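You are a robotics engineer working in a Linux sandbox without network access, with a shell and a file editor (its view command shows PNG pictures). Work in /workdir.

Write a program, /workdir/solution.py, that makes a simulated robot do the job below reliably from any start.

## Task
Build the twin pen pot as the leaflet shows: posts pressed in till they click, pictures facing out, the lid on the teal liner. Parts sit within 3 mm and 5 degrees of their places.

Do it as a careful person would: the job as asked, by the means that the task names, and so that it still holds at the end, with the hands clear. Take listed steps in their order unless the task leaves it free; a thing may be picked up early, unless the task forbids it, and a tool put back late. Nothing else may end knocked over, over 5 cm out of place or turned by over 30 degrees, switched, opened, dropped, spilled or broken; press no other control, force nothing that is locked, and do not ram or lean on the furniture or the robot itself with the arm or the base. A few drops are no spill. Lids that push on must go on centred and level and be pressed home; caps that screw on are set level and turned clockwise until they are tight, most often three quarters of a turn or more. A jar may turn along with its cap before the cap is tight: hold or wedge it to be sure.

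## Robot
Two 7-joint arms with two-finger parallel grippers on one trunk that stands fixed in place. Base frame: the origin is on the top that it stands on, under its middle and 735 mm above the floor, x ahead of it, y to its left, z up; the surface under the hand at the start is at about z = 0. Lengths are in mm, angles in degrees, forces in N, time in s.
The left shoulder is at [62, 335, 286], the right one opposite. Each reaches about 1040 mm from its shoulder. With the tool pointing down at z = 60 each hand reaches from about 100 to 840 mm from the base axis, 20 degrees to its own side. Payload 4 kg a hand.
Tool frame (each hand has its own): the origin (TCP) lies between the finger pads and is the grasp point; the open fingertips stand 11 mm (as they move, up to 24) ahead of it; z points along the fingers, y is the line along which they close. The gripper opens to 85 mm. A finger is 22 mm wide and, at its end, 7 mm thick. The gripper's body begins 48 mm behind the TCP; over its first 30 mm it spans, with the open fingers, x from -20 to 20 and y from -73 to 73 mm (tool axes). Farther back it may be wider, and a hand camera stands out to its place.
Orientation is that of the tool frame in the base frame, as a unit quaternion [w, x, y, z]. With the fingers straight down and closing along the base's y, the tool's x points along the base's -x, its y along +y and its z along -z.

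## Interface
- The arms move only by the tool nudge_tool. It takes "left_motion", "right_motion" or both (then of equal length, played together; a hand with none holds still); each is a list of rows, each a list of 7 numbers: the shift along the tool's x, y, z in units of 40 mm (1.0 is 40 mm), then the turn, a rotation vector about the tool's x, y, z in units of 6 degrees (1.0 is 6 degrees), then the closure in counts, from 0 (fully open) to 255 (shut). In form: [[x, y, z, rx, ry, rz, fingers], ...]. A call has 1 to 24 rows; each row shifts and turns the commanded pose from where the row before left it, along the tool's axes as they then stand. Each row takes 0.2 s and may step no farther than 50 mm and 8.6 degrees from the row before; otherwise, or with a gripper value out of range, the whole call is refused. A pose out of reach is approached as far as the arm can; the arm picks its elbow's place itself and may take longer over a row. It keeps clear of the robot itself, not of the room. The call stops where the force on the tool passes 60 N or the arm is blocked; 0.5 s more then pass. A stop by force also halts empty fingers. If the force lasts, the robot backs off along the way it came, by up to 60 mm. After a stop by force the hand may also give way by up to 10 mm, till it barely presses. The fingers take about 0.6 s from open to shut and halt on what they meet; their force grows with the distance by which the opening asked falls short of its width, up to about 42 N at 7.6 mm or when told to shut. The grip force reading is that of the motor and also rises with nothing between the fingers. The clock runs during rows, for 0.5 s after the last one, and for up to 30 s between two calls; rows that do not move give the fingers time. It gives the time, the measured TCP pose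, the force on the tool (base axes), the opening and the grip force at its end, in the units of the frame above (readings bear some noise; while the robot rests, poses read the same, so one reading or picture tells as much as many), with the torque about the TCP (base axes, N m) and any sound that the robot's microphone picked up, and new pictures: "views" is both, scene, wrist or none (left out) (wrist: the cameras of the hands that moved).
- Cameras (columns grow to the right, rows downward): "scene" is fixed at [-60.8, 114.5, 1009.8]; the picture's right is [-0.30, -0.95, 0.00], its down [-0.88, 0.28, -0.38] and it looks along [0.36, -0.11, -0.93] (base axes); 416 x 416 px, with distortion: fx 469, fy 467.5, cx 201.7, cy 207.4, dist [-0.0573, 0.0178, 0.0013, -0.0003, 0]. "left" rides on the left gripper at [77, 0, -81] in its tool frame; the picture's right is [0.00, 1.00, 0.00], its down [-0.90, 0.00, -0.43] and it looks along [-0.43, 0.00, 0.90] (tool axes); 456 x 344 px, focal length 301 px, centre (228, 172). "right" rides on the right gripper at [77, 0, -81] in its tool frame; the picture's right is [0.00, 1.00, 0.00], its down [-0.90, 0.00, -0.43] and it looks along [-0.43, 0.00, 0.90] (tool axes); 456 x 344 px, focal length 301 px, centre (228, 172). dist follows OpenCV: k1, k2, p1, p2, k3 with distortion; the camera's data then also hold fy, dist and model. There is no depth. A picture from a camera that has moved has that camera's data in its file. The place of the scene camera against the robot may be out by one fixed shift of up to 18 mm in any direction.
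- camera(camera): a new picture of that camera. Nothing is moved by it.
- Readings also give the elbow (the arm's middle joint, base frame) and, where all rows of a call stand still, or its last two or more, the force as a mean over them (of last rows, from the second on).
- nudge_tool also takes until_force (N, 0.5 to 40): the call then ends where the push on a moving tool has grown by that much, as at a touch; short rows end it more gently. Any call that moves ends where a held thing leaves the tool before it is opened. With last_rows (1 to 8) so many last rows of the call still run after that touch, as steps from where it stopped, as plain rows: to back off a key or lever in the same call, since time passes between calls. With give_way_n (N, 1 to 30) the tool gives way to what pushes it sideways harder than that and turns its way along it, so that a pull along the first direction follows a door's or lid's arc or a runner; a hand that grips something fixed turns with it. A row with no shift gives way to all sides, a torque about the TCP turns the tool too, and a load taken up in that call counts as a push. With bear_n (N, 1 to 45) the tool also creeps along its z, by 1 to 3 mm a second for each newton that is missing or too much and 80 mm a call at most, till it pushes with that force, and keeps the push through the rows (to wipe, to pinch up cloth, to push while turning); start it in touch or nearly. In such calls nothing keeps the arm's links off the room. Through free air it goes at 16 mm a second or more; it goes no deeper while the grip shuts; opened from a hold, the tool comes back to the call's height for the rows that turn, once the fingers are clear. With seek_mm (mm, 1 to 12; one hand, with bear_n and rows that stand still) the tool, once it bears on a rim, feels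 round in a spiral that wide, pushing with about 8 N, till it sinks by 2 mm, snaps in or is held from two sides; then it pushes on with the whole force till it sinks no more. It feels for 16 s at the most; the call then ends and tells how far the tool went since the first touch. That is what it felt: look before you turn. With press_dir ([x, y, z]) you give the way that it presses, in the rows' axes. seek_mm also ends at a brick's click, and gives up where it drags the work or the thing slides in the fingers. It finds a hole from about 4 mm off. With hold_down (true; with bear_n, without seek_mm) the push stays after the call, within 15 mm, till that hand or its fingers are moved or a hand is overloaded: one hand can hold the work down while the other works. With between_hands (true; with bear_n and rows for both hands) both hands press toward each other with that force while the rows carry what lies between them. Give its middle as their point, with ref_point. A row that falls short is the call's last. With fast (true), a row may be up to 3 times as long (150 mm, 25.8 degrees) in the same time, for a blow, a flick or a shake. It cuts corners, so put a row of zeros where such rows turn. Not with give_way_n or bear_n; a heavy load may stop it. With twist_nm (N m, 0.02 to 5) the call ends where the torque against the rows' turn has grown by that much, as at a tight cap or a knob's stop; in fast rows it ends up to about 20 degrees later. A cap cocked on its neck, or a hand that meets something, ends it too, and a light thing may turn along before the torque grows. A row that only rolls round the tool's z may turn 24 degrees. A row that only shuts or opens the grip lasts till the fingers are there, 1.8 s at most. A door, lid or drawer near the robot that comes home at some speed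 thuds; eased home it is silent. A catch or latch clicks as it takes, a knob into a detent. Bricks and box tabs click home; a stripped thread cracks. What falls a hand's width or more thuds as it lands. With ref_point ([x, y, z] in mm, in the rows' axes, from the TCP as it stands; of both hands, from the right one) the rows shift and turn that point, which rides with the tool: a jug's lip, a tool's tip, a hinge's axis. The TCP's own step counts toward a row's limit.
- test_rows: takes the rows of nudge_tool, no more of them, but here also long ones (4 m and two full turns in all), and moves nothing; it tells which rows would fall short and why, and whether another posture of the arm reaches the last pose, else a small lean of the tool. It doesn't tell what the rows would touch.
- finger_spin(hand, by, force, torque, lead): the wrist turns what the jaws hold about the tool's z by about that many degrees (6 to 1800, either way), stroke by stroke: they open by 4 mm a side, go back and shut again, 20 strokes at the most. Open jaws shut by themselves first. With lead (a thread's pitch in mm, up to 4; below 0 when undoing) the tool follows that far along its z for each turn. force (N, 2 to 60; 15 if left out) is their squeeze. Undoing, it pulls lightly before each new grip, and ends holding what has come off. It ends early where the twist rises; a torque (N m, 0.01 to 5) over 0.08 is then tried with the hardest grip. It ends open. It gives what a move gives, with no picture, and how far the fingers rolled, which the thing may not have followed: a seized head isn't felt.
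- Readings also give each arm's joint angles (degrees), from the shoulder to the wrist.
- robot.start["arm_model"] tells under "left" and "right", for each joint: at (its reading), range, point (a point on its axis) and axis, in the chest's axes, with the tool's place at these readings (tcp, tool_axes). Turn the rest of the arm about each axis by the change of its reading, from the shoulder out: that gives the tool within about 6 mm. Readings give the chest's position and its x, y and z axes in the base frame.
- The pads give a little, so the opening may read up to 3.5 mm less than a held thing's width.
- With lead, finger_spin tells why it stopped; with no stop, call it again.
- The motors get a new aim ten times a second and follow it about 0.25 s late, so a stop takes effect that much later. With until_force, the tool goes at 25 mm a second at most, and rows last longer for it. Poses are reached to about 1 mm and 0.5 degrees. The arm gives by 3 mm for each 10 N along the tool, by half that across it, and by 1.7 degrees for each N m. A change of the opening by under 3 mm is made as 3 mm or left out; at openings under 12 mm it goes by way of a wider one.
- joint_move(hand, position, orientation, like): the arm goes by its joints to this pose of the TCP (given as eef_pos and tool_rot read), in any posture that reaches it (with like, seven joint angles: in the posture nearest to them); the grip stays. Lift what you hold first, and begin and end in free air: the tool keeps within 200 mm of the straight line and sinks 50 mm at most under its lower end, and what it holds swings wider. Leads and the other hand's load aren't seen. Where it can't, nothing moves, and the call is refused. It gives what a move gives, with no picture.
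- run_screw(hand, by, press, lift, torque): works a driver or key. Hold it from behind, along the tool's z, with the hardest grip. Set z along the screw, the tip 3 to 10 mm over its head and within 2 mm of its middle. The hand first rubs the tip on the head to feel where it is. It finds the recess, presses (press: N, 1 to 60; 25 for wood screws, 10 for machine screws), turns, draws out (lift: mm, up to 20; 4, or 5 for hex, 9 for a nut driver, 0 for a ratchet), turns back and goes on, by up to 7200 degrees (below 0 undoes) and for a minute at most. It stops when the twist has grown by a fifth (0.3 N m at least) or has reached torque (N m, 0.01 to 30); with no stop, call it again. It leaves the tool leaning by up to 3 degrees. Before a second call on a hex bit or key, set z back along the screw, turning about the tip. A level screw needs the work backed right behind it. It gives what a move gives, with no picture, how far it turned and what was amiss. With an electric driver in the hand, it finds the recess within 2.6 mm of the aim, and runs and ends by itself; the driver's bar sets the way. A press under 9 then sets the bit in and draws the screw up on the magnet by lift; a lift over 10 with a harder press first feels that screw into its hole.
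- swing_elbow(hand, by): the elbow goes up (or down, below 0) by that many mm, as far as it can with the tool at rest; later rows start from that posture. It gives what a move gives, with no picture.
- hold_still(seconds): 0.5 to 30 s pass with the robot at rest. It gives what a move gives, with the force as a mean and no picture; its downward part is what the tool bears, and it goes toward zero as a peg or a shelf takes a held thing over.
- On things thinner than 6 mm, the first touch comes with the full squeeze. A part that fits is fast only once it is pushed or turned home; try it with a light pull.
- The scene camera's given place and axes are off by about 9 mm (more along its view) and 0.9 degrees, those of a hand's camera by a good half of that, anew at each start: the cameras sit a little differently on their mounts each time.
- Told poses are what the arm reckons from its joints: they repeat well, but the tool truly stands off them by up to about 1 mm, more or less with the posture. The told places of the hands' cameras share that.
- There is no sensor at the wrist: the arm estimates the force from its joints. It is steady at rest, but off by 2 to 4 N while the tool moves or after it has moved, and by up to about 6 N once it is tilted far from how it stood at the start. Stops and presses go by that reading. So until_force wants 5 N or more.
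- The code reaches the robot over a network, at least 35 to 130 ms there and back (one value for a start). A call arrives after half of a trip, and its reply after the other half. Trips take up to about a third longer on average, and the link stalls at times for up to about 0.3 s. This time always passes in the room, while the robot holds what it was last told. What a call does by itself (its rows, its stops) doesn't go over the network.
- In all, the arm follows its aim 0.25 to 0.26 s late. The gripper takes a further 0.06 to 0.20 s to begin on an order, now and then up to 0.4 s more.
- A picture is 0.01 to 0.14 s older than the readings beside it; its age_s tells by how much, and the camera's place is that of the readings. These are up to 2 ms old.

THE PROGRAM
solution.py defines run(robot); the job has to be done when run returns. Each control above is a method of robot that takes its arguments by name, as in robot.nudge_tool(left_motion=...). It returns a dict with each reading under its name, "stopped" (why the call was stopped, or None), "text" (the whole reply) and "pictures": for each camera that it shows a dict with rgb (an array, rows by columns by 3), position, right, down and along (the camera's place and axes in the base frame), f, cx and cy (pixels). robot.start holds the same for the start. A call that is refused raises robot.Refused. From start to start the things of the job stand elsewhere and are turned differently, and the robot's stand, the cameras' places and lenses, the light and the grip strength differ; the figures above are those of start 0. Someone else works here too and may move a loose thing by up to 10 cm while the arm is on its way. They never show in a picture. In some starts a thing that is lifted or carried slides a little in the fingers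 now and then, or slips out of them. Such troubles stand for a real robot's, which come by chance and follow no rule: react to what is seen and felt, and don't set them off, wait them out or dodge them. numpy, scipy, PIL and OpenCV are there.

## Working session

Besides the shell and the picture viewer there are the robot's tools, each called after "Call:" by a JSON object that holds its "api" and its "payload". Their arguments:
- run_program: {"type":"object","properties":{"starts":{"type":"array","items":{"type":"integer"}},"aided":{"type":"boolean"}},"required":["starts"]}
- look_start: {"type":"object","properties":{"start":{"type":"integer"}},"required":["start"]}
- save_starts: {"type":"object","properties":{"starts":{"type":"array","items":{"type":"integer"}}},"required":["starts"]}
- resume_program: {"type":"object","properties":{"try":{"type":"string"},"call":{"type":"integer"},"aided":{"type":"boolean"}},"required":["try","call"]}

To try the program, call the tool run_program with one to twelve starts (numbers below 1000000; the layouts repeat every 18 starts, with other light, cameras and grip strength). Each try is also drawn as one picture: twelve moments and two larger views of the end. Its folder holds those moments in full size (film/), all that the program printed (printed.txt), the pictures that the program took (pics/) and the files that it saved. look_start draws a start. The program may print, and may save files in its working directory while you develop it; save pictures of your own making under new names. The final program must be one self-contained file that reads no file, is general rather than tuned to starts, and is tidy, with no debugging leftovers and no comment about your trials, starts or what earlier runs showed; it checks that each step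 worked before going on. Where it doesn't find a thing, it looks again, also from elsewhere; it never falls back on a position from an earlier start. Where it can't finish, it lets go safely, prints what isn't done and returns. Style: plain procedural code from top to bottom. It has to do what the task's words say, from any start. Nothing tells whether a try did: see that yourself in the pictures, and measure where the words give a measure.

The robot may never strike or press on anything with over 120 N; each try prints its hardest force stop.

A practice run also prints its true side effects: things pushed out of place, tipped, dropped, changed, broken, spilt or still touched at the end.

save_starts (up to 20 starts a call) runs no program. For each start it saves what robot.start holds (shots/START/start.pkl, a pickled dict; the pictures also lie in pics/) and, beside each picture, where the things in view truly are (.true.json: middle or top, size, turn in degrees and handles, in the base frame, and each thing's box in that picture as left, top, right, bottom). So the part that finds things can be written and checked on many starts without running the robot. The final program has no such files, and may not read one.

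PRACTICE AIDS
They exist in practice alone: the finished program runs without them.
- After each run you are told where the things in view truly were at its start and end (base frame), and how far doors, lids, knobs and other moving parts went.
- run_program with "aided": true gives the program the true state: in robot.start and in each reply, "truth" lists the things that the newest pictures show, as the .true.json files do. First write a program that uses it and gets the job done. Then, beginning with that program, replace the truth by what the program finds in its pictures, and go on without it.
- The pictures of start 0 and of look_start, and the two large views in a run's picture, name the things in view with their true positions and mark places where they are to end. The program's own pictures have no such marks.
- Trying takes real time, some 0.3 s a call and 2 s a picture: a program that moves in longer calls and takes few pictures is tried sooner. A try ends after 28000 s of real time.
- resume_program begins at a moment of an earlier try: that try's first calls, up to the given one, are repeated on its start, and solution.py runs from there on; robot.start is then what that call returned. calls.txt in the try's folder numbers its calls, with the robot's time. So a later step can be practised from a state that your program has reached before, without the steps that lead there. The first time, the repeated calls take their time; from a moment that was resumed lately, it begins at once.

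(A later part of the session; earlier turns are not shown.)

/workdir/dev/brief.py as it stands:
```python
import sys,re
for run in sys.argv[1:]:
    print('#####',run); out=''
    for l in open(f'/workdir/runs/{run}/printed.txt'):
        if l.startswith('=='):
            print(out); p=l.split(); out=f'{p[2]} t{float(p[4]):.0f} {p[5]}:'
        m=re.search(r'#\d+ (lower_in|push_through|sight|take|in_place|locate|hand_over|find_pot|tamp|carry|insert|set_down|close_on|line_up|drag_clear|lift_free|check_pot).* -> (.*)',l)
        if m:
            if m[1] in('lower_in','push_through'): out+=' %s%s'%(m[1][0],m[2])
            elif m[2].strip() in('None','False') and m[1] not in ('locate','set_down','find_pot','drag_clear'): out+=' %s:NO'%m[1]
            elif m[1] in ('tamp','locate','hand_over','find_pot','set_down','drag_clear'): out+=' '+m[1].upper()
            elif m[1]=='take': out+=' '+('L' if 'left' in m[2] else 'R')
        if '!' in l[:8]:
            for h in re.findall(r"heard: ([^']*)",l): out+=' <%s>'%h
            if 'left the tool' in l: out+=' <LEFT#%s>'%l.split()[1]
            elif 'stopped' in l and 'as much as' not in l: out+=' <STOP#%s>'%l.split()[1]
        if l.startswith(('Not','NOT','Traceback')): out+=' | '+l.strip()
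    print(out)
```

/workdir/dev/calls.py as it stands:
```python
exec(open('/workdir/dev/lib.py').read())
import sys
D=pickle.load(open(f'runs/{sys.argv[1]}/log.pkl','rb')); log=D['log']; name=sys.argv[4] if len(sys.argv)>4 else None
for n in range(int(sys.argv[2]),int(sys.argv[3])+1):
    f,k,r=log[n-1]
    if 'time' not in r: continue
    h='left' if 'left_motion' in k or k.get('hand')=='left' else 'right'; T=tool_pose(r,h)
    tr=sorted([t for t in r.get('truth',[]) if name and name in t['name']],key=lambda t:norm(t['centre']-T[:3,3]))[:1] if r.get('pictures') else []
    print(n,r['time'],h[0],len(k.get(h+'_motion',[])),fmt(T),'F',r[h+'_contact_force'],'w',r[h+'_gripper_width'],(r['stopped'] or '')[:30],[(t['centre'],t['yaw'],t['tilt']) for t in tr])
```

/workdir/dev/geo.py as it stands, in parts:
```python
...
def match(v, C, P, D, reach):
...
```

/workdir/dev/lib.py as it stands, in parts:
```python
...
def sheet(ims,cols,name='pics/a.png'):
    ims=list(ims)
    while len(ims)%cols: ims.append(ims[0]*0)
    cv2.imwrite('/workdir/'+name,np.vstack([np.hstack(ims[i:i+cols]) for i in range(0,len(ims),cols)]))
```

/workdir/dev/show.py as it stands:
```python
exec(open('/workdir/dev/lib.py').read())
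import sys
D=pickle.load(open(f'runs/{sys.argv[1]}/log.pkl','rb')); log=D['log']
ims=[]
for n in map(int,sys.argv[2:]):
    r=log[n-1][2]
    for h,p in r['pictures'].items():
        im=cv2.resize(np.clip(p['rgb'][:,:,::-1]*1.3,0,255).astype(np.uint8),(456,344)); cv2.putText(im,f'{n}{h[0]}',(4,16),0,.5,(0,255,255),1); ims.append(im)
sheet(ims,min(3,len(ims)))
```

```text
END built 6 real 1042 s cpu 175 {'left': '[-0.66 -1.15 -0.14|-0.4 0.1 0.1]', 'right': '[-1.61 -3.99 -5.31|-0.2 -0.5 0.2]'}

start 6: the program ran to its end; ended at 978 s after 360 calls; force stops 0; side effects: none; picture: runs/016_start6/film.png
truly, at the start (base frame, mm): pen pot plinth middle [310.0, 98.0, 22.0], turned -90.0 degrees; picture panel middle [445.0, -170.0, 44.0], turned -90.0 degrees; picture panel middle [385.0, -170.0, 44.0], turned -90.0 degrees; picture panel middle [325.0, -170.0, 44.0], turned -90.0 degrees; picture panel middle [265.0, -170.0, 44.0], turned -90.0 degrees; pink panel middle [445.0, -262.0, 44.0], turned -90.0 degrees; pink panel middle [385.0, -262.0, 44.0], turned -90.0 degrees; pink panel middle [325.0, -262.0, 44.0], turned -90.0 degrees; white top frame middle [435.0, 255.0, 24.0], turned -90.0 degrees; red liner middle [435.0, 124.0, 53.0], turned -90.0 degrees; teal liner middle [435.0, 44.0, 53.0], turned -90.0 degrees; liner lid middle [255.0, -262.0, 21.0], turned -90.0 degrees; grooved post middle [280.0, 232.0, 54.0], turned -90.0 degrees; grooved post middle [280.0, 280.0, 54.0], turned -90.0 degrees; grooved post middle [280.0, 328.0, 54.0], turned -90.0 degrees; grooved post middle [335.0, 232.0, 54.0], turned -90.0 degrees
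truly, at the end (base frame, mm): pen pot plinth middle [310.0, 97.0, 22.0], turned -89.0 degrees; picture panel middle [279.0, 65.0, 70.0], turned -88.0 degrees; picture panel middle [278.0, 128.0, 70.0], turned -89.0 degrees; pink panel middle [311.0, 33.0, 70.0], turned -179.0 degrees; white top frame middle [310.0, 98.0, 108.0], turned -89.0 degrees; red liner middle [310.0, 129.0, 79.0], turned -89.0 degrees; teal liner middle [311.0, 65.0, 79.0], turned -89.0 degrees; liner lid middle [311.0, 65.0, 128.0], turned -89.0 degrees; grooved post middle [280.0, 33.0, 67.0], turned -89.0 degrees; grooved post middle [342.0, 98.0, 67.0], turned -89.0 degrees; grooved post middle [344.0, 34.0, 67.0], turned -90.0 degrees; grooved post middle [277.0, 161.0, 67.0], turned -89.0 degrees; grooved post middle [278.0, 97.0, 67.0], turned -88.0 degrees; orange t-shirt middle [261.0, 587.0, 38.0], its own corners (two of the hem, then the upper outer ends) [[188.0, 587.0, 1.0], [260.0, 601.0, 1.0], [314.0, 494.0, 1.0], [212.0, 672.0, 1.0]], the middle of its top edge [340.0, 578.0, 7.0], 19% lying open
                                                                                                                                                                                                                                                                                                                                                                                                                                                                                                                                                                                                                                                                                                                                                                                                                                                                                                                                                                                                                                                                                                                                                                                                                                                                                                                                         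                                                                                                                                                                                                                                                                                                                                                                                                                                                                                                                                                                                                                                                                                                                                                                                                                                                                                                                                                                                                                                                                                                                                 
END built 17 real 1288 s cpu 109 {'left': '[-0.03 -1.79 -3.95|0.1 0.1 -0.3]', 'right': '[-3.54 1.93 9.29|-0.4 0.1 0.2]'}

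start 9: the program ran to its end; ended at 509 s after 156 calls; force stops 0; side effects: none; picture: runs/016_start9/film.png
truly, at the start (base frame, mm): pen pot plinth middle [310.0, 98.0, 22.0], turned -90.0 degrees; picture panel middle [445.0, -170.0, 44.0], turned -90.0 degrees; picture panel middle [385.0, -170.0, 44.0], turned -90.0 degrees; picture panel middle [325.0, -170.0, 44.0], turned -90.0 degrees; picture panel middle [265.0, -170.0, 44.0], turned -90.0 degrees; pink panel middle [445.0, -262.0, 44.0], turned -90.0 degrees; pink panel middle [385.0, -262.0, 44.0], turned -90.0 degrees; pink panel middle [325.0, -262.0, 44.0], turned -90.0 degrees; white top frame middle [435.0, 255.0, 24.0], turned -90.0 degrees; red liner middle [435.0, 124.0, 53.0], turned -90.0 degrees; teal liner middle [435.0, 44.0, 53.0], turned -90.0 degrees; liner lid middle [255.0, -262.0, 21.0], turned -90.0 degrees; grooved post middle [280.0, 232.0, 54.0], turned -90.0 degrees; grooved post middle [280.0, 280.0, 54.0], turned -90.0 degrees; grooved post middle [280.0, 328.0, 54.0], turned -90.0 degrees; grooved post middle [335.0, 232.0, 54.0], turned -90.0 degrees
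truly, at the end (base frame, mm): pen pot plinth middle [309.0, 99.0, 22.0], turned -90.0 degrees; picture panel middle [445.0, -170.0, 44.0], turned -90.0 degrees; picture panel middle [385.0, -170.0, 44.0], turned -90.0 degrees; picture panel middle [325.0, -170.0, 44.0], turned -90.0 degrees; picture panel middle [265.0, -170.0, 44.0], turned -90.0 degrees; pink panel middle [445.0, -262.0, 44.0], turned -90.0 degrees; pink panel middle [385.0, -262.0, 44.0], turned -90.0 degrees; pink panel middle [325.0, -262.0, 44.0], turned -90.0 degrees; white top frame middle [435.0, 255.0, 24.0], turned -90.0 degrees; red liner middle [435.0, 124.0, 53.0], turned -90.0 degrees; teal liner middle [435.0, 44.0, 53.0], turned -90.0 degrees; liner lid middle [255.0, -262.0, 21.0], turned -90.0 degrees; grooved post middle [149.0, 175.0, 8.0], turned -114.0 degrees; grooved post middle [277.0, 35.0, 67.0], turned -91.0 degrees; grooved post middle [341.0, 35.0, 67.0], turned -91.0 degrees; grooved post middle [335.0, 232.0, 54.0], turned -90.0 degrees
                                                                                                                                                                                                                                                                                                                                                                                                                                                                                                                                                                                                                                                                                                                                                                                                                                                                                                                                                                                                                                                                                                                                                                                                                                                                                                                                                                                              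                                                                                                                                                                                                                                                                                                                                                                                                                                                                                                                                                                                                                                                                                                                                                                                                                                                                                                                                                                                                                                                                         
END built 4 real 711 s cpu 113 {'left': '[-2.34 -0.73 -5.88|-0.2 -0.0 -0.8]', 'right': '[-6.90 -5.45 -1.46|0.3 -0.2 -0.1]'}

start 10: the program ran to its end; ended at 1845 s after 629 calls; force stops 0; side effects: twin liner red is still touched; picture: runs/016_start10/film.png
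truly, at the start (base frame, mm): pen pot plinth middle [310.0, 98.0, 22.0], turned -90.0 degrees; picture panel middle [445.0, -170.0, 44.0], turned -90.0 degrees; picture panel middle [385.0, -170.0, 44.0], turned -90.0 degrees; picture panel middle [325.0, -170.0, 44.0], turned -90.0 degrees; picture panel middle [265.0, -170.0, 44.0], turned -90.0 degrees; pink panel middle [445.0, -262.0, 44.0], turned -90.0 degrees; pink panel middle [385.0, -262.0, 44.0], turned -90.0 degrees; pink panel middle [325.0, -262.0, 44.0], turned -90.0 degrees; white top frame middle [435.0, 255.0, 24.0], turned -90.0 degrees; red liner middle [435.0, 124.0, 53.0], turned -90.0 degrees; teal liner middle [435.0, 44.0, 53.0], turned -90.0 degrees; liner lid middle [255.0, -262.0, 21.0], turned -90.0 degrees; grooved post middle [280.0, 232.0, 54.0], turned -90.0 degrees; grooved post middle [280.0, 280.0, 54.0], turned -90.0 degrees; grooved post middle [280.0, 328.0, 54.0], turned -90.0 degrees; grooved post middle [335.0, 232.0, 54.0], turned -90.0 degrees
truly, at the end (base frame, mm): pen pot plinth middle [308.0, 95.0, 22.0], turned -93.0 degrees; picture panel middle [278.0, 129.0, 70.0], turned -93.0 degrees; picture panel middle [273.0, 66.0, 70.0], turned -93.0 degrees; pink panel middle [304.0, 31.0, 70.0], turned -3.0 degrees; white top frame middle [308.0, 96.0, 108.0], turned -93.0 degrees; red liner middle [311.0, 128.0, 79.0], turned -92.0 degrees; teal liner middle [307.0, 64.0, 79.0], turned -94.0 degrees; liner lid middle [251.0, -261.0, 21.0], turned -90.0 degrees; grooved post middle [272.0, 33.0, 67.0], turned -2.0 degrees; grooved post middle [276.0, 97.0, 67.0], turned -94.0 degrees; grooved post middle [279.0, 161.0, 67.0], turned -93.0 degrees; grooved post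 middle [336.0, 30.0, 67.0], turned -93.0 degrees; blue craft board middle [353.0, 0.0, 11.0], turned -90.0 degrees; pen pot leaflet middle [627.0, -22.0, 133.0], turned -91.0 degrees
                                                                                                                                                                                                                                                                                                                                                                                                                                                                                                                                                                                                                                                                                                                                                                                                                                                                                                                                                                                                                                                                                                                                                                                                                                                                                                                                                                                                                                                                                                                                                                                                                                                                                                                                                                                                                                                                                                                                                                                                                                                                                                                                                                                                                                                                                                        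                                                                                                                                                                  
END built 15 real 2232 s cpu 289 {'left': '[-0.78 4.19 12.32|0.3 0.1 -0.1]', 'right': '[3.01 3.67 10.24|0.2 -0.1 -0.1]'}

start 12: the program ran to its end; ended at 1390 s after 500 calls; force stops 0; side effects: none; picture: runs/016_start12/film.png
truly, at the start (base frame, mm): pen pot plinth middle [310.0, 98.0, 22.0], turned -90.0 degrees; picture panel middle [445.0, -170.0, 44.0], turned -90.0 degrees; picture panel middle [385.0, -170.0, 44.0], turned -90.0 degrees; picture panel middle [325.0, -170.0, 44.0], turned -90.0 degrees; picture panel middle [265.0, -170.0, 44.0], turned -90.0 degrees; pink panel middle [445.0, -262.0, 44.0], turned -90.0 degrees; pink panel middle [385.0, -262.0, 44.0], turned -90.0 degrees; pink panel middle [325.0, -262.0, 44.0], turned -90.0 degrees; white top frame middle [435.0, 255.0, 24.0], turned -90.0 degrees; red liner middle [435.0, 124.0, 53.0], turned -90.0 degrees; teal liner middle [435.0, 44.0, 53.0], turned -90.0 degrees; liner lid middle [255.0, -262.0, 21.0], turned -90.0 degrees; grooved post middle [280.0, 232.0, 54.0], turned -90.0 degrees; grooved post middle [280.0, 280.0, 54.0], turned -90.0 degrees; grooved post middle [280.0, 328.0, 54.0], turned -90.0 degrees; grooved post middle [335.0, 232.0, 54.0], turned -90.0 degrees
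truly, at the end (base frame, mm): pen pot plinth middle [308.0, 98.0, 22.0], turned -87.0 degrees; picture panel middle [274.0, 128.0, 70.0], turned -87.0 degrees; picture panel middle [339.0, 131.0, 70.0], turned 92.0 degrees; picture panel middle [341.0, 68.0, 70.0], turned 92.0 degrees; pink panel middle [305.0, 162.0, 70.0], turned -177.0 degrees; white top frame middle [307.0, 98.0, 108.0], turned -87.0 degrees; red liner middle [307.0, 130.0, 79.0], turned -87.0 degrees; teal liner middle [310.0, 66.0, 79.0], turned -87.0 degrees; liner lid middle [309.0, 66.0, 128.0], turned -87.0 degrees; grooved post middle [276.0, 96.0, 67.0], turned -87.0 degrees; grooved post middle [279.0, 32.0, 67.0], turned -87.0 degrees; grooved post middle [343.0, 35.0, 67.0], turned -86.0 degrees; grooved post middle [273.0, 160.0, 67.0], turned -87.0 degrees; grooved post middle [340.0, 99.0, 67.0], turned -87.0 degrees; grooved post middle [337.0, 163.0, 67.0], turned 93.0 degrees; orange t-shirt middle [261.0, 587.0, 38.0], its own corners (two of the hem, then the upper outer ends) [[188.0, 587.0, 1.0], [260.0, 601.0, 1.0], [314.0, 494.0, 1.0], [212.0, 672.0, 1.0]], the middle of its top edge [340.0, 578.0, 7.0], 19% lying open
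                                                                                                                                                                                                                                                                                                                                                                                                                                                                                                                                                                                                                                                                                                                                                                                                                                                                                                                                                                                                                                                                                                                                                                                                                                                                                                                                                                                                                                                                                                                                                                                                                                                                                                                                                                                                                                                                                                                                                                                                                                                                                                                                                                                                                                                                                                                                                                                                                                                                             
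END built 17 real 1851 s cpu 223 {'left': '[3.43 0.43 1.22|0.2 0.5 -0.2]', 'right': '[3.37 -6.31 9.75|0.1 -0.7 0.2]'}

start 15: the program ran to its end; ended at 1295 s after 463 calls; force stops 0; side effects: none; picture: runs/016_start15/film.png
truly, at the start (base frame, mm): pen pot plinth middle [310.0, 98.0, 22.0], turned -90.0 degrees; picture panel middle [445.0, -170.0, 44.0], turned -90.0 degrees; picture panel middle [385.0, -170.0, 44.0], turned -90.0 degrees; picture panel middle [325.0, -170.0, 44.0], turned -90.0 degrees; picture panel middle [265.0, -170.0, 44.0], turned -90.0 degrees; pink panel middle [445.0, -262.0, 44.0], turned -90.0 degrees; pink panel middle [385.0, -262.0, 44.0], turned -90.0 degrees; pink panel middle [325.0, -262.0, 44.0], turned -90.0 degrees; white top frame middle [435.0, 255.0, 24.0], turned -90.0 degrees; red liner middle [435.0, 124.0, 53.0], turned -90.0 degrees; teal liner middle [435.0, 44.0, 53.0], turned -90.0 degrees; liner lid middle [255.0, -262.0, 21.0], turned -90.0 degrees; grooved post middle [280.0, 232.0, 54.0], turned -90.0 degrees; grooved post middle [280.0, 280.0, 54.0], turned -90.0 degrees; grooved post middle [280.0, 328.0, 54.0], turned -90.0 degrees; grooved post middle [335.0, 232.0, 54.0], turned -90.0 degrees
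truly, at the end (base frame, mm): pen pot plinth middle [312.0, 99.0, 22.0], turned -90.0 degrees; picture panel middle [280.0, 131.0, 70.0], turned -89.0 degrees; picture panel middle [281.0, 66.0, 70.0], turned -89.0 degrees; picture panel middle [344.0, 132.0, 70.0], turned 90.0 degrees; picture panel middle [344.0, 68.0, 70.0], turned 90.0 degrees; white top frame middle [312.0, 99.0, 108.0], turned -90.0 degrees; red liner middle [312.0, 130.0, 79.0], turned -90.0 degrees; teal liner middle [313.0, 66.0, 79.0], turned -90.0 degrees; liner lid middle [312.0, 66.0, 128.0], turned -90.0 degrees; grooved post middle [280.0, 99.0, 67.0], turned -90.0 degrees; grooved post middle [344.0, 99.0, 67.0], turned -91.0 degrees; grooved post middle [281.0, 35.0, 67.0], turned -90.0 degrees; grooved post middle [280.0, 163.0, 67.0], turned -89.0 degrees; grooved post middle [344.0, 163.0, 67.0], turned -90.0 degrees; grooved post middle [345.0, 35.0, 67.0], turned -90.0 degrees; orange t-shirt middle [261.0, 587.0, 38.0], its own corners (two of the hem, then the upper outer ends) [[188.0, 587.0, 1.0], [260.0, 601.0, 1.0], [314.0, 494.0, 1.0], [212.0, 672.0, 1.0]], the middle of its top edge [340.0, 578.0, 7.0], 19% lying open
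                                                                                                                                                                                                                                                                                                                                                                                                                                                                                                                                                                                                                                                                                                                                                                                                                                                                                                                                                                                                                                                                                                                                                                                                                                                                                                                                                                                                                                                                                                                                                                                                                                                                                                                                                                                                                                                                                                                                                                                                                                                                                                                                                                                                                                                                                                                                                                                                                                                                           
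END built 17 real 1698 s cpu 179 {'left': '[-0.83 -2.02 5.34|0.6 0.4 0.3]', 'right': '[-2.43 3.59 2.61|0.6 -0.2 -0.4]'}
```

```bash
cd /workdir; python3 dev/brief.py 016_start{0,1,2,5,9,10,3,6,12,15} | grep "####\|LEFT\|NO\|LOCATE" | sed 's/Still to set in.*//; s/ <thud>//g; s/ <snap>//g' | cut -c1-420
```

```text
##### 016_start0
79 t286 post: L <LEFT#87> line_up:NO insert:NO LOCATE TAMP
103 t343 post: L <LEFT#110> carry:NO LOCATE L l0.43
173 t526 pink: R <LEFT#180> carry:NO LOCATE R l69.33 l-0.15
236 t685 picture: R <LEFT#244> carry:NO LOCATE close_on:NO take:NO LOCATE sight:NO take:NO LOCATE sight:NO take:NO LOCATE sight:NO take:NO LOCATE close_on:NO take:NO LOCATE sight:NO take:NO | Not done: the picture panel won't go in. 
##### 016_start1
32 t158 post: L <LEFT#40> line_up:NO insert:NO LOCATE TAMP
89 t293 post: L <LEFT#97> line_up:NO insert:NO LOCATE TAMP
149 t440 pink: R <LEFT#156> carry:NO LOCATE | Not done: row 3 steps farther than a row can; nothing moved. 
##### 016_start2
135 t432 pink: R <LEFT#143> carry:NO LOCATE | Not done: the pink panel lies where the fingers can't get at it. 
##### 016_start5
62 t228 post: L <LEFT#69> carry:NO LOCATE L l0.04
126 t392 pink: R <LEFT#134> carry:NO LOCATE take:NO LOCATE take:NO LOCATE | Not done: row 3 steps farther than a row can; nothing moved. 
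##### 016_start9
86 t283 post: L <LEFT#95> line_up:NO insert:NO | Not done: the post can't be found. 
##### 016_start10
31 t157 post: L <LEFT#38> carry:NO LOCATE R HAND_OVER line_up:NO insert:NO SET_DOWN LOCATE L HAND_OVER l1.63
281 t802 picture: R <LEFT#289> carry:NO LOCATE R hand_over:NO SET_DOWN LOCATE L hand_over:NO SET_DOWN LOCATE take:NO LOCATE R HAND_OVER l1.46
410 t1196 picture: R <LEFT#419> carry:NO LOCATE L HAND_OVER FIND_POT l1.21
471 t1386 top: L <LEFT#479> carry:NO LOCATE TAMP
513 t1486 red: L <LEFT#521> line_up:NO insert:NO LOCATE tamp:NO LOCATE tamp:NO LOCATE <LEFT#569> TAMP in_place:NO LOCATE <LEFT#586> TAMP in_place:NO LOCATE tamp:NO LOCATE | Not done: row 3 steps farther than a row can; nothing moved. 
##### 016_start3
34 t175 post: L <LEFT#42> carry:NO LOCATE R HAND_OVER l0.81
136 t456 post: L <LEFT#144> line_up:NO insert:NO LOCATE TAMP
200 t622 pink: R <LEFT#207> carry:NO LOCATE L l-0.19
342 t988 teal: L <LEFT#350> line_up:NO insert:NO LOCATE <LEFT#366> TAMP
385 t1101 lid: L <LEFT#392> carry:NO LOCATE TAMP
##### 016_start6
108 t339 pink: R <LEFT#116> carry:NO LOCATE TAMP
154 t460 pink: R <LEFT#161> carry:NO LOCATE TAMP
180 t526 picture: L <LEFT#190> line_up:NO insert:NO LOCATE TAMP
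324 t875 lid: L <LEFT#331> carry:NO LOCATE L l0.71
##### 016_start12
90 t312 post: L <LEFT#98> line_up:NO insert:NO LOCATE R HAND_OVER l0.20
160 t517 pink: R <LEFT#168> carry:NO LOCATE take:NO LOCATE R HAND_OVER l71.04 l70.75 l70.45 l69.38 l70.26 l70.02 l32.88 p1.08
384 t1085 top: L <LEFT#392> carry:NO LOCATE L l-0.22
417 t1176 teal: L <LEFT#423> carry:NO LOCATE <LEFT#439> lift_free:NO take:NO LOCATE L l72.85 p0.05
##### 016_start15
79 t279 post: L <LEFT#86> line_up:NO insert:NO LOCATE TAMP
154 t456 pink: R <LEFT#161> carry:NO LOCATE R HAND_OVER l0.23
203 t592 picture: R <LEFT#213> carry:NO LOCATE L HAND_OVER l0.13
253 t737 picture: R <LEFT#262> carry:NO LOCATE L <LEFT#280> hand_over:NO LOCATE close_on:NO take:NO LOCATE R HAND_OVER l0.99
379 t1089 top: L <LEFT#387> carry:NO LOCATE L l-0.19
```

```bash
cd /workdir && cat > dev/seg.sh <<'EOF'
#!/bin/bash
# seg.sh RUN from to [pattern]
awk -v a=$2 -v b=$3 '{n=-1; if (match($0,/#[0-9]+/)) n=substr($0,RSTART+1,RLENGTH-1)+0; else if ($1=="!") n=$2+0; if (n>=a && n<=b) print}' /workdir/runs/$1/printed.txt | grep -- "${4:-.}" | sed -E 's/([0-9]\.[0-9])[0-9]/\1/g; s/^ +//; s/-?0\.0([] |])/0\1/g' | cut -c1-${W:-175}
EOF
chmod +x dev/seg.sh; P='find_s\|plan_any\|plan_grasp -> <\|!\|plan_meeting\|close_on\|sight\|lift_free'
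dev/seg.sh 016_start0 243 310 "$P" | grep -v find_seated; python3 dev/calls.py 016_start0 253 262 "picture" | cut -c1-170
```

```text
! 244 RIGDROP row 13 left the tool
#251 find_stray (v248,v249,v250,v251) -> ([72.6 90.6 0.9|-89.6 0.9 -171.7],0.8)
#259 find_stray (v252,v254,v256,v259) -> ([74.5 91.6 1.0|89.9 3.0 8.0],0.9)
#259 plan_any_grasp -> <picture panel right G[-34.5 0 -16.3|-90 0 -90] tool[80.1 57.6 17.4|-177.0 0.1 98.0]>
#261 sight v261 picture panel -> [73.9 91.0 0.7|-89.9 -3.0 -172.0]
#261 plan_any_grasp -> <picture panel right G[-34.5 0 -16.3|-90 0 -90] tool[79.6 57.0 17.1|-177.0 0.1 98.0]>
#265 close_on -> False
#274 find_stray (v268,v270,v272,v273,v274) -> ([83.2 23.1 1.6|90.1 -0.6 -171.9],0.8)
#279 plan_grasp -> <picture panel left G[0 0 -59.9|0 0 0] tool[280 67.6 98.5|180 0 -89.5]>
#280 sight v280 picture panel -> None
#285 find_stray (v282,v283,v284,v285) -> ([73.6 90.8 1.9|-90.2 0.1 -172.2],0.8)
#291 plan_grasp -> <picture panel left G[0 0 -59.9|0 0 0] tool[280.2 66.9 99.8|180 0 -89.5]>
#292 sight v292 picture panel -> None
#299 find_stray (v296,v297,v298,v299) -> ([73.7 91.0 1.4|-90 -0.7 -172.0],0.9)
#305 find_stray (v300,v301,v303,v305) -> ([73.6 91.6 1.1|90 -0.1 7.9],0.7)
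253 730.4 l 13 [50.20 51.40 190.70 | -180.0 6.4 -169.2] F [0.0, 1.2, 2.2] w 85.2  [([78.0, 57.0, 2.0], 8.0, 90)]
254 731.3 l 1 [50.20 51.50 190.80 | -179.9 6.3 -169.3] F [0.1, 1.3, 2.2] w 85.2  [([78.0, 57.0, 2.0], 8.0, 90)]
255 732.1 l 18 [50.20 51.50 190.80 | -179.9 6.3 -169.3] F [-0.1, 1.3, 2.0] w 85.2  [([78.0, 57.0, 2.0], 8.0, 90)]
256 733.0 l 1 [50.20 51.50 190.80 | -179.9 6.3 -169.3] F [0.1, 1.2, 1.8] w 85.2  [([78.0, 57.0, 2.0], 8.0, 90)]
257 733.8 l 24 [50.20 51.50 190.80 | -179.9 6.3 -169.3] F [-0.2, 1.3, 1.9] w 85.2  []
258 734.6 l 3 [50.20 51.50 190.80 | -179.9 6.3 -169.3] F [-0.1, 1.3, 2.2] w 85.2  [([78.0, 57.0, 2.0], 8.0, 90)]
259 735.4 l 1 [50.20 51.50 190.80 | -179.9 6.3 -169.3] F [0.0, 1.6, 2.0] w 85.2  [([78.0, 57.0, 2.0], 8.0, 90)]
260 744.2 l 15 [360.80 539.10 291.40 | -179.9 0.2 -105.8] F [0.0, 0.4, 1.3] w 85.2  []
261 749.0 r 20 [82.50 59.80 159.80 | -176.9 -0.0 97.8] F [-0.4, -0.5, 0.5] w 69.1  [([78.0, 57.0, 2.0], 8.0, 90)]
262 752.4 r 6 [81.80 57.40 61.90 | -176.7 0.0 97.9] F [-1.1, 0.8, 0.3] w 69.1  []
```

```bash
cd /workdir && dev/seg.sh 016_start0 243 370 find_seated | cut -c1-100 | awk '{print $1,$3,$NF}' | tr '\n' ';'; echo; python3 dev/calls.py 016_start0 251 252 | cut -c1-100;  python3 dev/calls.py 016_start0 262 279 | cut -c1-100; python3 - <<'EOF'
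import pickle
D=pickle.load(open('/workdir/runs/016_start0/log.pkl','rb')); log=D['log']
for n in (253,263): print([l for l in log[n-1][2]['text'].split('\n') if not l.startswith(('truth','chest')) and ('joint' in l or not l.startswith(('left','right')))])
EOF
grep -h find_seated runs/016_start*/printed.txt | awk '{n=split($NF,a,","); print int(a[n]*20)/20}' | sort -n | uniq -c | tr '\n' ';'; python3 dev/show.py 016_start0 252 261 276 277 278 279
```

```text
#251 (v248,v249,v250,v251) 90.6],0.4);#259 (v252,v254,v256,v259) 90.5],0.7);#274 (v268,v270,v272,v273,v274) 90.3],0.3);#279 (v275,v276,v277,v279) 90.5],0.8);#285 (v282,v283,v284,v285) 90.4],0.3);#291 (v286,v287,v289,v291) 90.5],0.8);#299 (v296,v297,v298,v299) 90.6],0.3);#305 (v300,v301,v303,v305) 90.5],0.7);#311 (v307,v308,v309,v310,v311) 90.4],0.5);#315 (v312,v313,v314,v315) 90.5],0.0);#320 (v316,v317,v318,v319,v320) 90.2],0.4);#326 (v321,v322,v323,v324,v326) 90.5],0.8);#335 (v332,v333,v334,v335) 90.5],0.3);#340 (v336,v337,v338,v340) 90.5],0.5);#356 (v350,v352,v354,v355,v356) 90.5],0.3);#361 (v357,v358,v359,v361) 90.4],0.8);
251 721.8 l 13 [195.40 35.80 276.10 | 179.9 8.2 -160.3] F [1.7, 0.7, 2.3] w 85.2  []
252 728.4 l 10 [46.70 72.40 190.50 | 179.8 7.8 152.0] F [-0.6, -0.7, 1.1] w 85.2  []
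262 752.4 r 6 [81.80 57.40 61.90 | -176.7 0.0 97.9] F [-1.1, 0.8, 0.3] w 69.1  []
263 755.0 r 10 [79.70 57.20 22.50 | -176.8 0.0 97.9] F [0.4, 0.6, 2.0] w 69.1  []
264 756.3 r 1 [79.70 57.20 22.60 | -176.8 0.0 97.9] F [0.4, 0.5, 2.0] w 66.0  []
265 757.8 r 4 [81.90 57.40 67.50 | -176.8 0.0 97.9] F [0.5, 0.7, 0.0] w 66.0  []
266 759.0 r 3 [82.00 57.60 107.70 | -176.8 0.0 97.8] F [0.1, 0.4, -0.5] w 66.0  []
267 763.9 r 21 [361.10 -540.80 294.10 | -179.7 -0.3 97.7] F [-1.2, 1.9, 0.0] w 66.0  []
268 768.6 l 20 [73.40 127.60 276.70 | 179.6 7.9 128.0] F [0.3, 0.8, 1.9] w 85.2  []
269 771.2 l 13 [50.20 43.00 277.20 | 179.7 7.1 -172.4] F [1.4, 0.2, 2.0] w 85.2  []
270 772.1 l 1 [50.40 43.20 277.30 | 179.7 7.1 -172.4] F [1.5, 0.1, 2.1] w 85.2  []
271 772.9 l 15 [50.70 41.80 277.40 | 179.7 7.1 -171.9] F [1.0, 0.6, 1.6] w 85.2  []
272 773.8 l 1 [50.80 41.90 277.40 | 179.7 7.1 -171.9] F [1.1, 0.8, 1.7] w 85.2  []
273 779.4 l 24 [217.30 33.30 276.60 | 179.8 7.8 -16.1] F [0.6, 0.0, 0.2] w 85.2  []
274 782.6 l 13 [180.10 132.80 276.00 | 179.8 8.2 55.9] F [0.5, -0.4, 0.9] w 85.2  []
275 790.0 l 10 [112.00 63.00 189.70 | 179.8 8.0 8.0] F [0.5, 1.6, 1.8] w 85.2  []
276 793.2 l 13 [94.50 26.60 190.50 | 180.0 7.8 -63.9] F [-0.3, 1.0, 1.0] w 85.2  []
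277 796.4 l 13 [55.90 33.30 190.40 | -179.8 7.6 -134.2] F [1.0, 2.2, 1.9] w 85.2  []
278 797.2 l 14 [55.90 33.20 190.40 | -179.8 7.6 -134.2] F [1.5, 2.3, 2.1] w 85.2  []
279 798.1 l 1 [55.90 33.30 190.40 | -179.8 7.6 -134.2] F [1.4, 2.2, 2.2] w 85.2  []
['time: 730.4', 'left_joint angles: [59.0, 10.9, -45.0, 122.8, 17.0, 53.4, 55.0]', 'right_joint angles: [-23.1, 9.4, 14.5, 99.8, -2.5, 71.6, 128.4]', "left joints allow a turn about the tool's z of: [50.0, 0.0]"]
['time: 755.0', 'left_joint angles: [11.4, 12.5, 57.0, 100.6, -10.9, 72.7, 153.6]', 'right_joint angles: [65.3, 42.0, -27.3, 116.4, 31.2, 29.4, -16.5]', "right joints allow a turn about the tool's z of: [120.0, 0.0]"]
      8 0;      2 0.15;      4 0.2;      3 0.25;      8 0.3;      9 0.35;     11 0.4;     11 0.45;      4 0.5;      4 0.55;      9 0.6;      7 0.65;      8 0.7;      7 0.75;      2 0.8;      4 0.85;      5 0.9;     17 0.95;      1 1;
```

View /workdir/pics/a.png

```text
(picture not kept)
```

```bash
cd /workdir && P='find_st\|plan_any\|plan_grasp -> <\|plan_meeting\|close_on\|sight\|lift_free'; for a in "2 143 160" "9 95 156" "1 156 190" "5 134 239"; do set -- $a; echo "-- $1"; W=150 dev/seg.sh 016_start$1 $2 $3 "$P" | sed 's/find_stray//; s/pink panel//'; done; dev/seg.sh 016_start1 168 190 'refine (v[0-9]*)  ->';  dev/seg.sh 016_start5 205 239 'refine (v[0-9]*)  ->'
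```

```text
-- 2
#151  (v147,v148,v149,v150,v151) -> ([414.6 74.3 8.4|-0.6 -0.6 41.4],0.9)
#155  (v152,v153,v154,v155) -> ([414.6 74.0 8.2|0.5 0.3 -138.6],0.9)
#155 plan_any_grasp -> None
-- 9
#101  (v97,v98,v99,v100,v101) -> ([119.9 185.0 9.5|-89.5 -0.9 -113.3],0.9)
#106  (v102,v103,v104,v105,v106) -> ([172.2 161.8 7.6|79.0 76.2 -124.8],0.6)
#112  (v108,v109,v110,v111,v112) -> ([514.5 -124.6 7.1|91.0 18.3 179.8],0.4)
#117  (v113,v114,v115,v116,v117) -> ([121.2 188.1 7.3|89.6 -1.5 65.9],0.9)
#126  (v118,v119,v121,v123,v126) -> ([121.1 187.4 15.3|97.4 0 65.7],0.6)
#130  (v127,v128,v129,v130) -> ([513.8 -248.4 7.8|111.3 -83.9 156.9],0.3)
#134  (v131,v132,v133,v134) -> ([196.9 -345.5 6.1|-85.9 7.6 1.1],0.3)
#140  (v136,v137,v138,v139,v140) -> ([512.7 270 8.2|89.4 87.2 178.0],0.3)
#145  (v141,v142,v143,v144,v145) -> ([121.4 185.6 9.0|-90 0.5 -113.4],0.8)
#151  (v147,v148,v149,v150,v151) -> ([183.7 158.9 7.5|82.3 2.2 -115.6],0.6)
-- 1
#163  (v160,v161,v162,v163) -> ([311.3 51.0 51.2|-89.5 -33.3 0.4],0.9)
#168  (v164,v165,v166,v167,v168) -> ([311.4 50.8 51.0|-89.8 -33.4 0.5],0.9)
#168 plan_any_grasp -> < right G[-13.2 -34.5 -18.3|-90 -15.0 0] tool[317.8 85.3 72.8|179.8 18.4 -179.4]>
#171 sight v171  -> [311.3 50.9 51.2|-89.8 -33.4 0.3]
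#171 plan_any_grasp -> < right G[13.2 34.5 -18.3|-90 -15.0 180] tool[317.8 85.4 72.9|-179.8 -18.4 0.4]>
#173 sight v173  -> [311.6 50.7 51.5|-89.8 -33.3 0.3]
#173 plan_any_grasp -> < right G[-13.2 -34.5 -18.3|-90 -15.0 0] tool[318.2 85.2 73.3|179.8 18.3 -179.6]>
#175 sight v175  -> [311.2 50.8 51.5|-89.8 -33.3 0.2]
#175 plan_any_grasp -> < right G[-13.2 -34.5 -18.3|-90 -15.0 0] tool[317.8 85.3 73.2|179.8 18.3 -179.7]>
#178 close_on -> True
-- 5
#142  (v138,v139,v140,v141,v142) -> ([331.0 84.7 35.7|-40.7 0.1 88.1],0.9)
#147  (v143,v144,v145,v146,v147) -> ([330.9 84.7 35.6|-40.5 0.1 88.2],0.9)
#147 plan_any_grasp -> < right G[-15.0 0 -60.9|0 0 180] tool[290.8 71.0 81.9|139.5 0.1 88.2]>
#149 sight v149  -> [332.7 85.0 35.5|-40.6 0.1 87.9]
#149 plan_any_grasp -> < left G[0.8 0 -64.8|0 15.0 0] tool[291.4 69.0 82.9|-138.4 11.3 -82.3]>
#152 sight v152  -> [330.8 84.5 35.6|-40.7 0.1 87.9]
#152 plan_any_grasp -> < right G[-15.0 0 -60.9|0 0 180] tool[290.6 71.0 81.8|139.3 0.1 87.9]>
#154 sight v154  -> [332.6 85.1 35.5|-40.7 0.1 87.9]
#154 plan_any_grasp -> < left G[0.8 0 -64.8|0 15.0 0] tool[291.2 69.0 82.9|-138.4 11.2 -82.2]>
#160  (v157,v158,v159,v160) -> ([350.5 225.8 135.0|-53.5 29.7 -1.5],0.2)
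#170  (v162,v164,v166,v169,v170) -> ([331.9 86.4 33.6|39.8 0.9 -91.7],0.9)
#179  (v172,v174,v176,v179) -> ([302.5 123.7 53.0|-68.6 -40.7 169.8],0.6)
#187  (v180,v181,v183,v185,v187) -> ([333.1 84.7 35.9|-40.9 -0.1 88.0],0.8)
#191  (v188,v189,v190,v191) -> ([331.9 85.0 35.5|-40.7 0 88.0],0.8)
#191 plan_any_grasp -> < right G[-15.0 0 -60.9|0 0 180] tool[291.6 71.5 81.6|139.3 0 88.0]>
#193 sight v193  -> [332.6 85.2 35.4|-40.7 0.1 88.1]
#193 plan_any_grasp -> < right G[-0.8 0 -64.8|0 15.0 180] tool[291.3 69.0 82.7|138.3 -11.3 98.0]>
#194 sight v194  -> [332.4 85.6 35.4|-40.7 0 88.1]
#194 plan_any_grasp -> < left G[0.8 0 -64.8|0 15.0 0] tool[291.1 69.4 82.7|-138.3 11.3 -82.0]>
#197 sight v197  -> [331.4 85.2 35.4|-40.8 0 88.0]
#197 plan_any_grasp -> < right G[-15.0 0 -60.9|0 0 180] tool[291.1 71.6 81.6|139.2 0 88.0]>
#206  (v202,v203,v204,v205,v206) -> ([326.7 -228.0 38.6|-6.0 -62.0 96.8],0.4)
#211  (v207,v208,v209,v210,v211) -> ([332.0 85.5 35.9|-40.3 -0.2 88.0],0.8)
#215  (v212,v213,v214,v215) -> ([332.0 85.1 34.9|-40.7 0.1 88.0],0.8)
#215 plan_any_grasp -> < left G[0.8 0 -64.8|0 15.0 0] tool[290.7 69.0 82.3|-138.3 11.2 -82.1]>
#217 sight v217  -> [331.7 85.2 34.9|-40.8 0 87.9]
#217 plan_any_grasp -> < left G[0.8 0 -64.8|0 15.0 0] tool[290.3 69.2 82.3|-138.3 11.3 -82.2]>
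#220 close_on -> True
#229 lift_free -> True
#179 refine (v179)  -> ([311.3 97.6 34.3|0 0 0.1],0.6)
#182 refine (v182)  -> ([311.8 98.0 34.4|0 0 -0.1],0.2)
#184 refine (v184)  -> ([311.1 97.8 34.3|0 0 0],0.7)
#187 refine (v187)  -> ([310.9 97.2 34.5|0 0 -0.6],0.2)
#221 refine (v221)  -> ([308.4 97.0 34.7|0 0 -0.2],0.9)
#224 refine (v224)  -> ([308.4 96.2 35.3|0 0 -0.5],0.3)
#226 refine (v226)  -> ([308.5 97.0 34.9|0 0 -0.9],0.5)
#229 refine (v229)  -> ([308.9 97.5 35.2|0 0 -0.4],0.4)
```

```bash
cd /workdir && python3 dev/calls.py 016_start1 178 187 plinth | cut -c1-140;  python3 dev/calls.py 016_start5 219 229 plinth | cut -c1-140; cat > dev/show.py <<'EOF'
exec(open('/workdir/dev/lib.py').read())
import sys
ims=[]
for a in sys.argv[1:]:
    if not a.isdigit(): log=pickle.load(open(f'runs/{a}/log.pkl','rb'))['log']; run=a; continue
    for h,p in log[int(a)-1][2]['pictures'].items():
        im=cv2.resize(np.clip(p['rgb'][:,:,::-1]*1.3,0,255).astype(np.uint8),(456,344)); cv2.putText(im,f'{run} {a}{h[0]}',(4,16),0,.5,(0,255,255),1); ims.append(im)
sheet(ims,min(3,len(ims)))
EOF
python3 dev/show.py 016_start1 179 182 016_start2 153 016_start5 221 224 016_start9 103
```

```text
178 543.0 r 1 [317.60 85.50 74.00 | 179.9 18.4 -179.7] F [-1.0, 2.1, 0.5] w 68.9  []
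179 543.7 r 1 [317.60 85.50 74.00 | 179.9 18.4 -179.7] F [-0.9, 2.0, 0.5] w 68.9  [([311.0, 97.0, 22.0], -90.0, 0)]
180 547.6 r 16 [317.00 85.40 74.30 | 180.0 18.4 -179.5] F [0.1, 1.6, -0.8] w 68.9  []
181 550.3 r 11 [313.60 86.10 98.30 | 180.0 18.4 -179.5] F [1.3, 0.3, -0.6] w 68.9  []
182 551.1 r 1 [313.60 85.70 97.90 | -179.9 18.4 -179.5] F [1.1, 0.3, -0.5] w 68.9  [([307.0, 97.0, 22.0], -89.0, 0)]
183 554.4 r 12 [317.10 85.10 74.10 | 179.7 18.2 -179.9] F [-1.3, 2.9, 2.5] w 68.9 stopped in row 12 (right hand) []
184 555.1 r 1 [317.40 85.20 74.10 | 179.7 18.2 -179.8] F [-2.9, 1.8, 2.6] w 68.9  [([311.0, 97.0, 22.0], -90.0, 0)]
185 559.0 r 16 [317.40 85.60 74.20 | 179.8 18.5 -179.9] F [0.0, 0.4, 0.4] w 68.9  []
186 561.7 r 11 [314.40 85.00 97.40 | 179.7 18.5 -179.9] F [0.8, 1.3, -1.0] w 68.9  []
187 562.5 r 1 [314.40 84.80 97.20 | 179.8 18.5 -179.9] F [0.7, 1.6, -1.1] w 68.9  [([309.0, 98.0, 22.0], -90.0, 0)]
219 737.2 l 11 [290.70 69.90 82.40 | -138.2 11.2 -82.6] F [-0.6, -4.4, 0.9] w 17.5  []
220 738.2 l 1 [290.80 69.90 82.50 | -138.3 11.2 -82.5] F [0.0, -4.5, 1.8] w 3.8  []
221 738.9 l 1 [290.80 69.90 82.50 | -138.3 11.2 -82.5] F [0.0, -4.5, 1.8] w 3.8  [([310.0, 97.0, 22.0], -90.0, 0)]
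222 742.8 l 16 [290.30 69.40 82.60 | -138.4 11.4 -82.5] F [1.1, -3.8, 4.5] w 3.8  []
223 745.5 l 11 [284.20 66.80 103.70 | -138.5 11.5 -82.4] F [0.9, -3.1, 0.8] w 3.8  []
224 746.3 l 1 [284.20 66.90 103.50 | -138.5 11.5 -82.4] F [0.9, -3.1, 0.8] w 3.8  [([303.0, 95.0, 22.0], -92.0, 0)]
225 749.2 l 11 [289.70 69.00 82.70 | -138.0 11.3 -82.2] F [-2.8, -4.4, 2.0] w 3.8  []
226 750.0 l 1 [289.80 69.10 82.70 | -138.0 11.3 -82.2] F [-2.6, -4.4, 1.8] w 3.8  [([308.0, 95.0, 22.0], -92.0, 0)]
227 753.8 l 16 [290.00 69.10 82.60 | -138.0 11.2 -82.4] F [0.3, -1.6, 2.1] w 3.8  []
228 756.6 l 11 [284.10 66.50 104.00 | -138.0 11.1 -82.4] F [-0.9, -3.9, -0.6] w 3.8  []
229 757.3 l 1 [284.20 66.60 103.70 | -138.0 11.2 -82.4] F [-0.9, -3.8, -0.6] w 3.8  [([303.0, 97.0, 22.0], -92.0, 0)]
```

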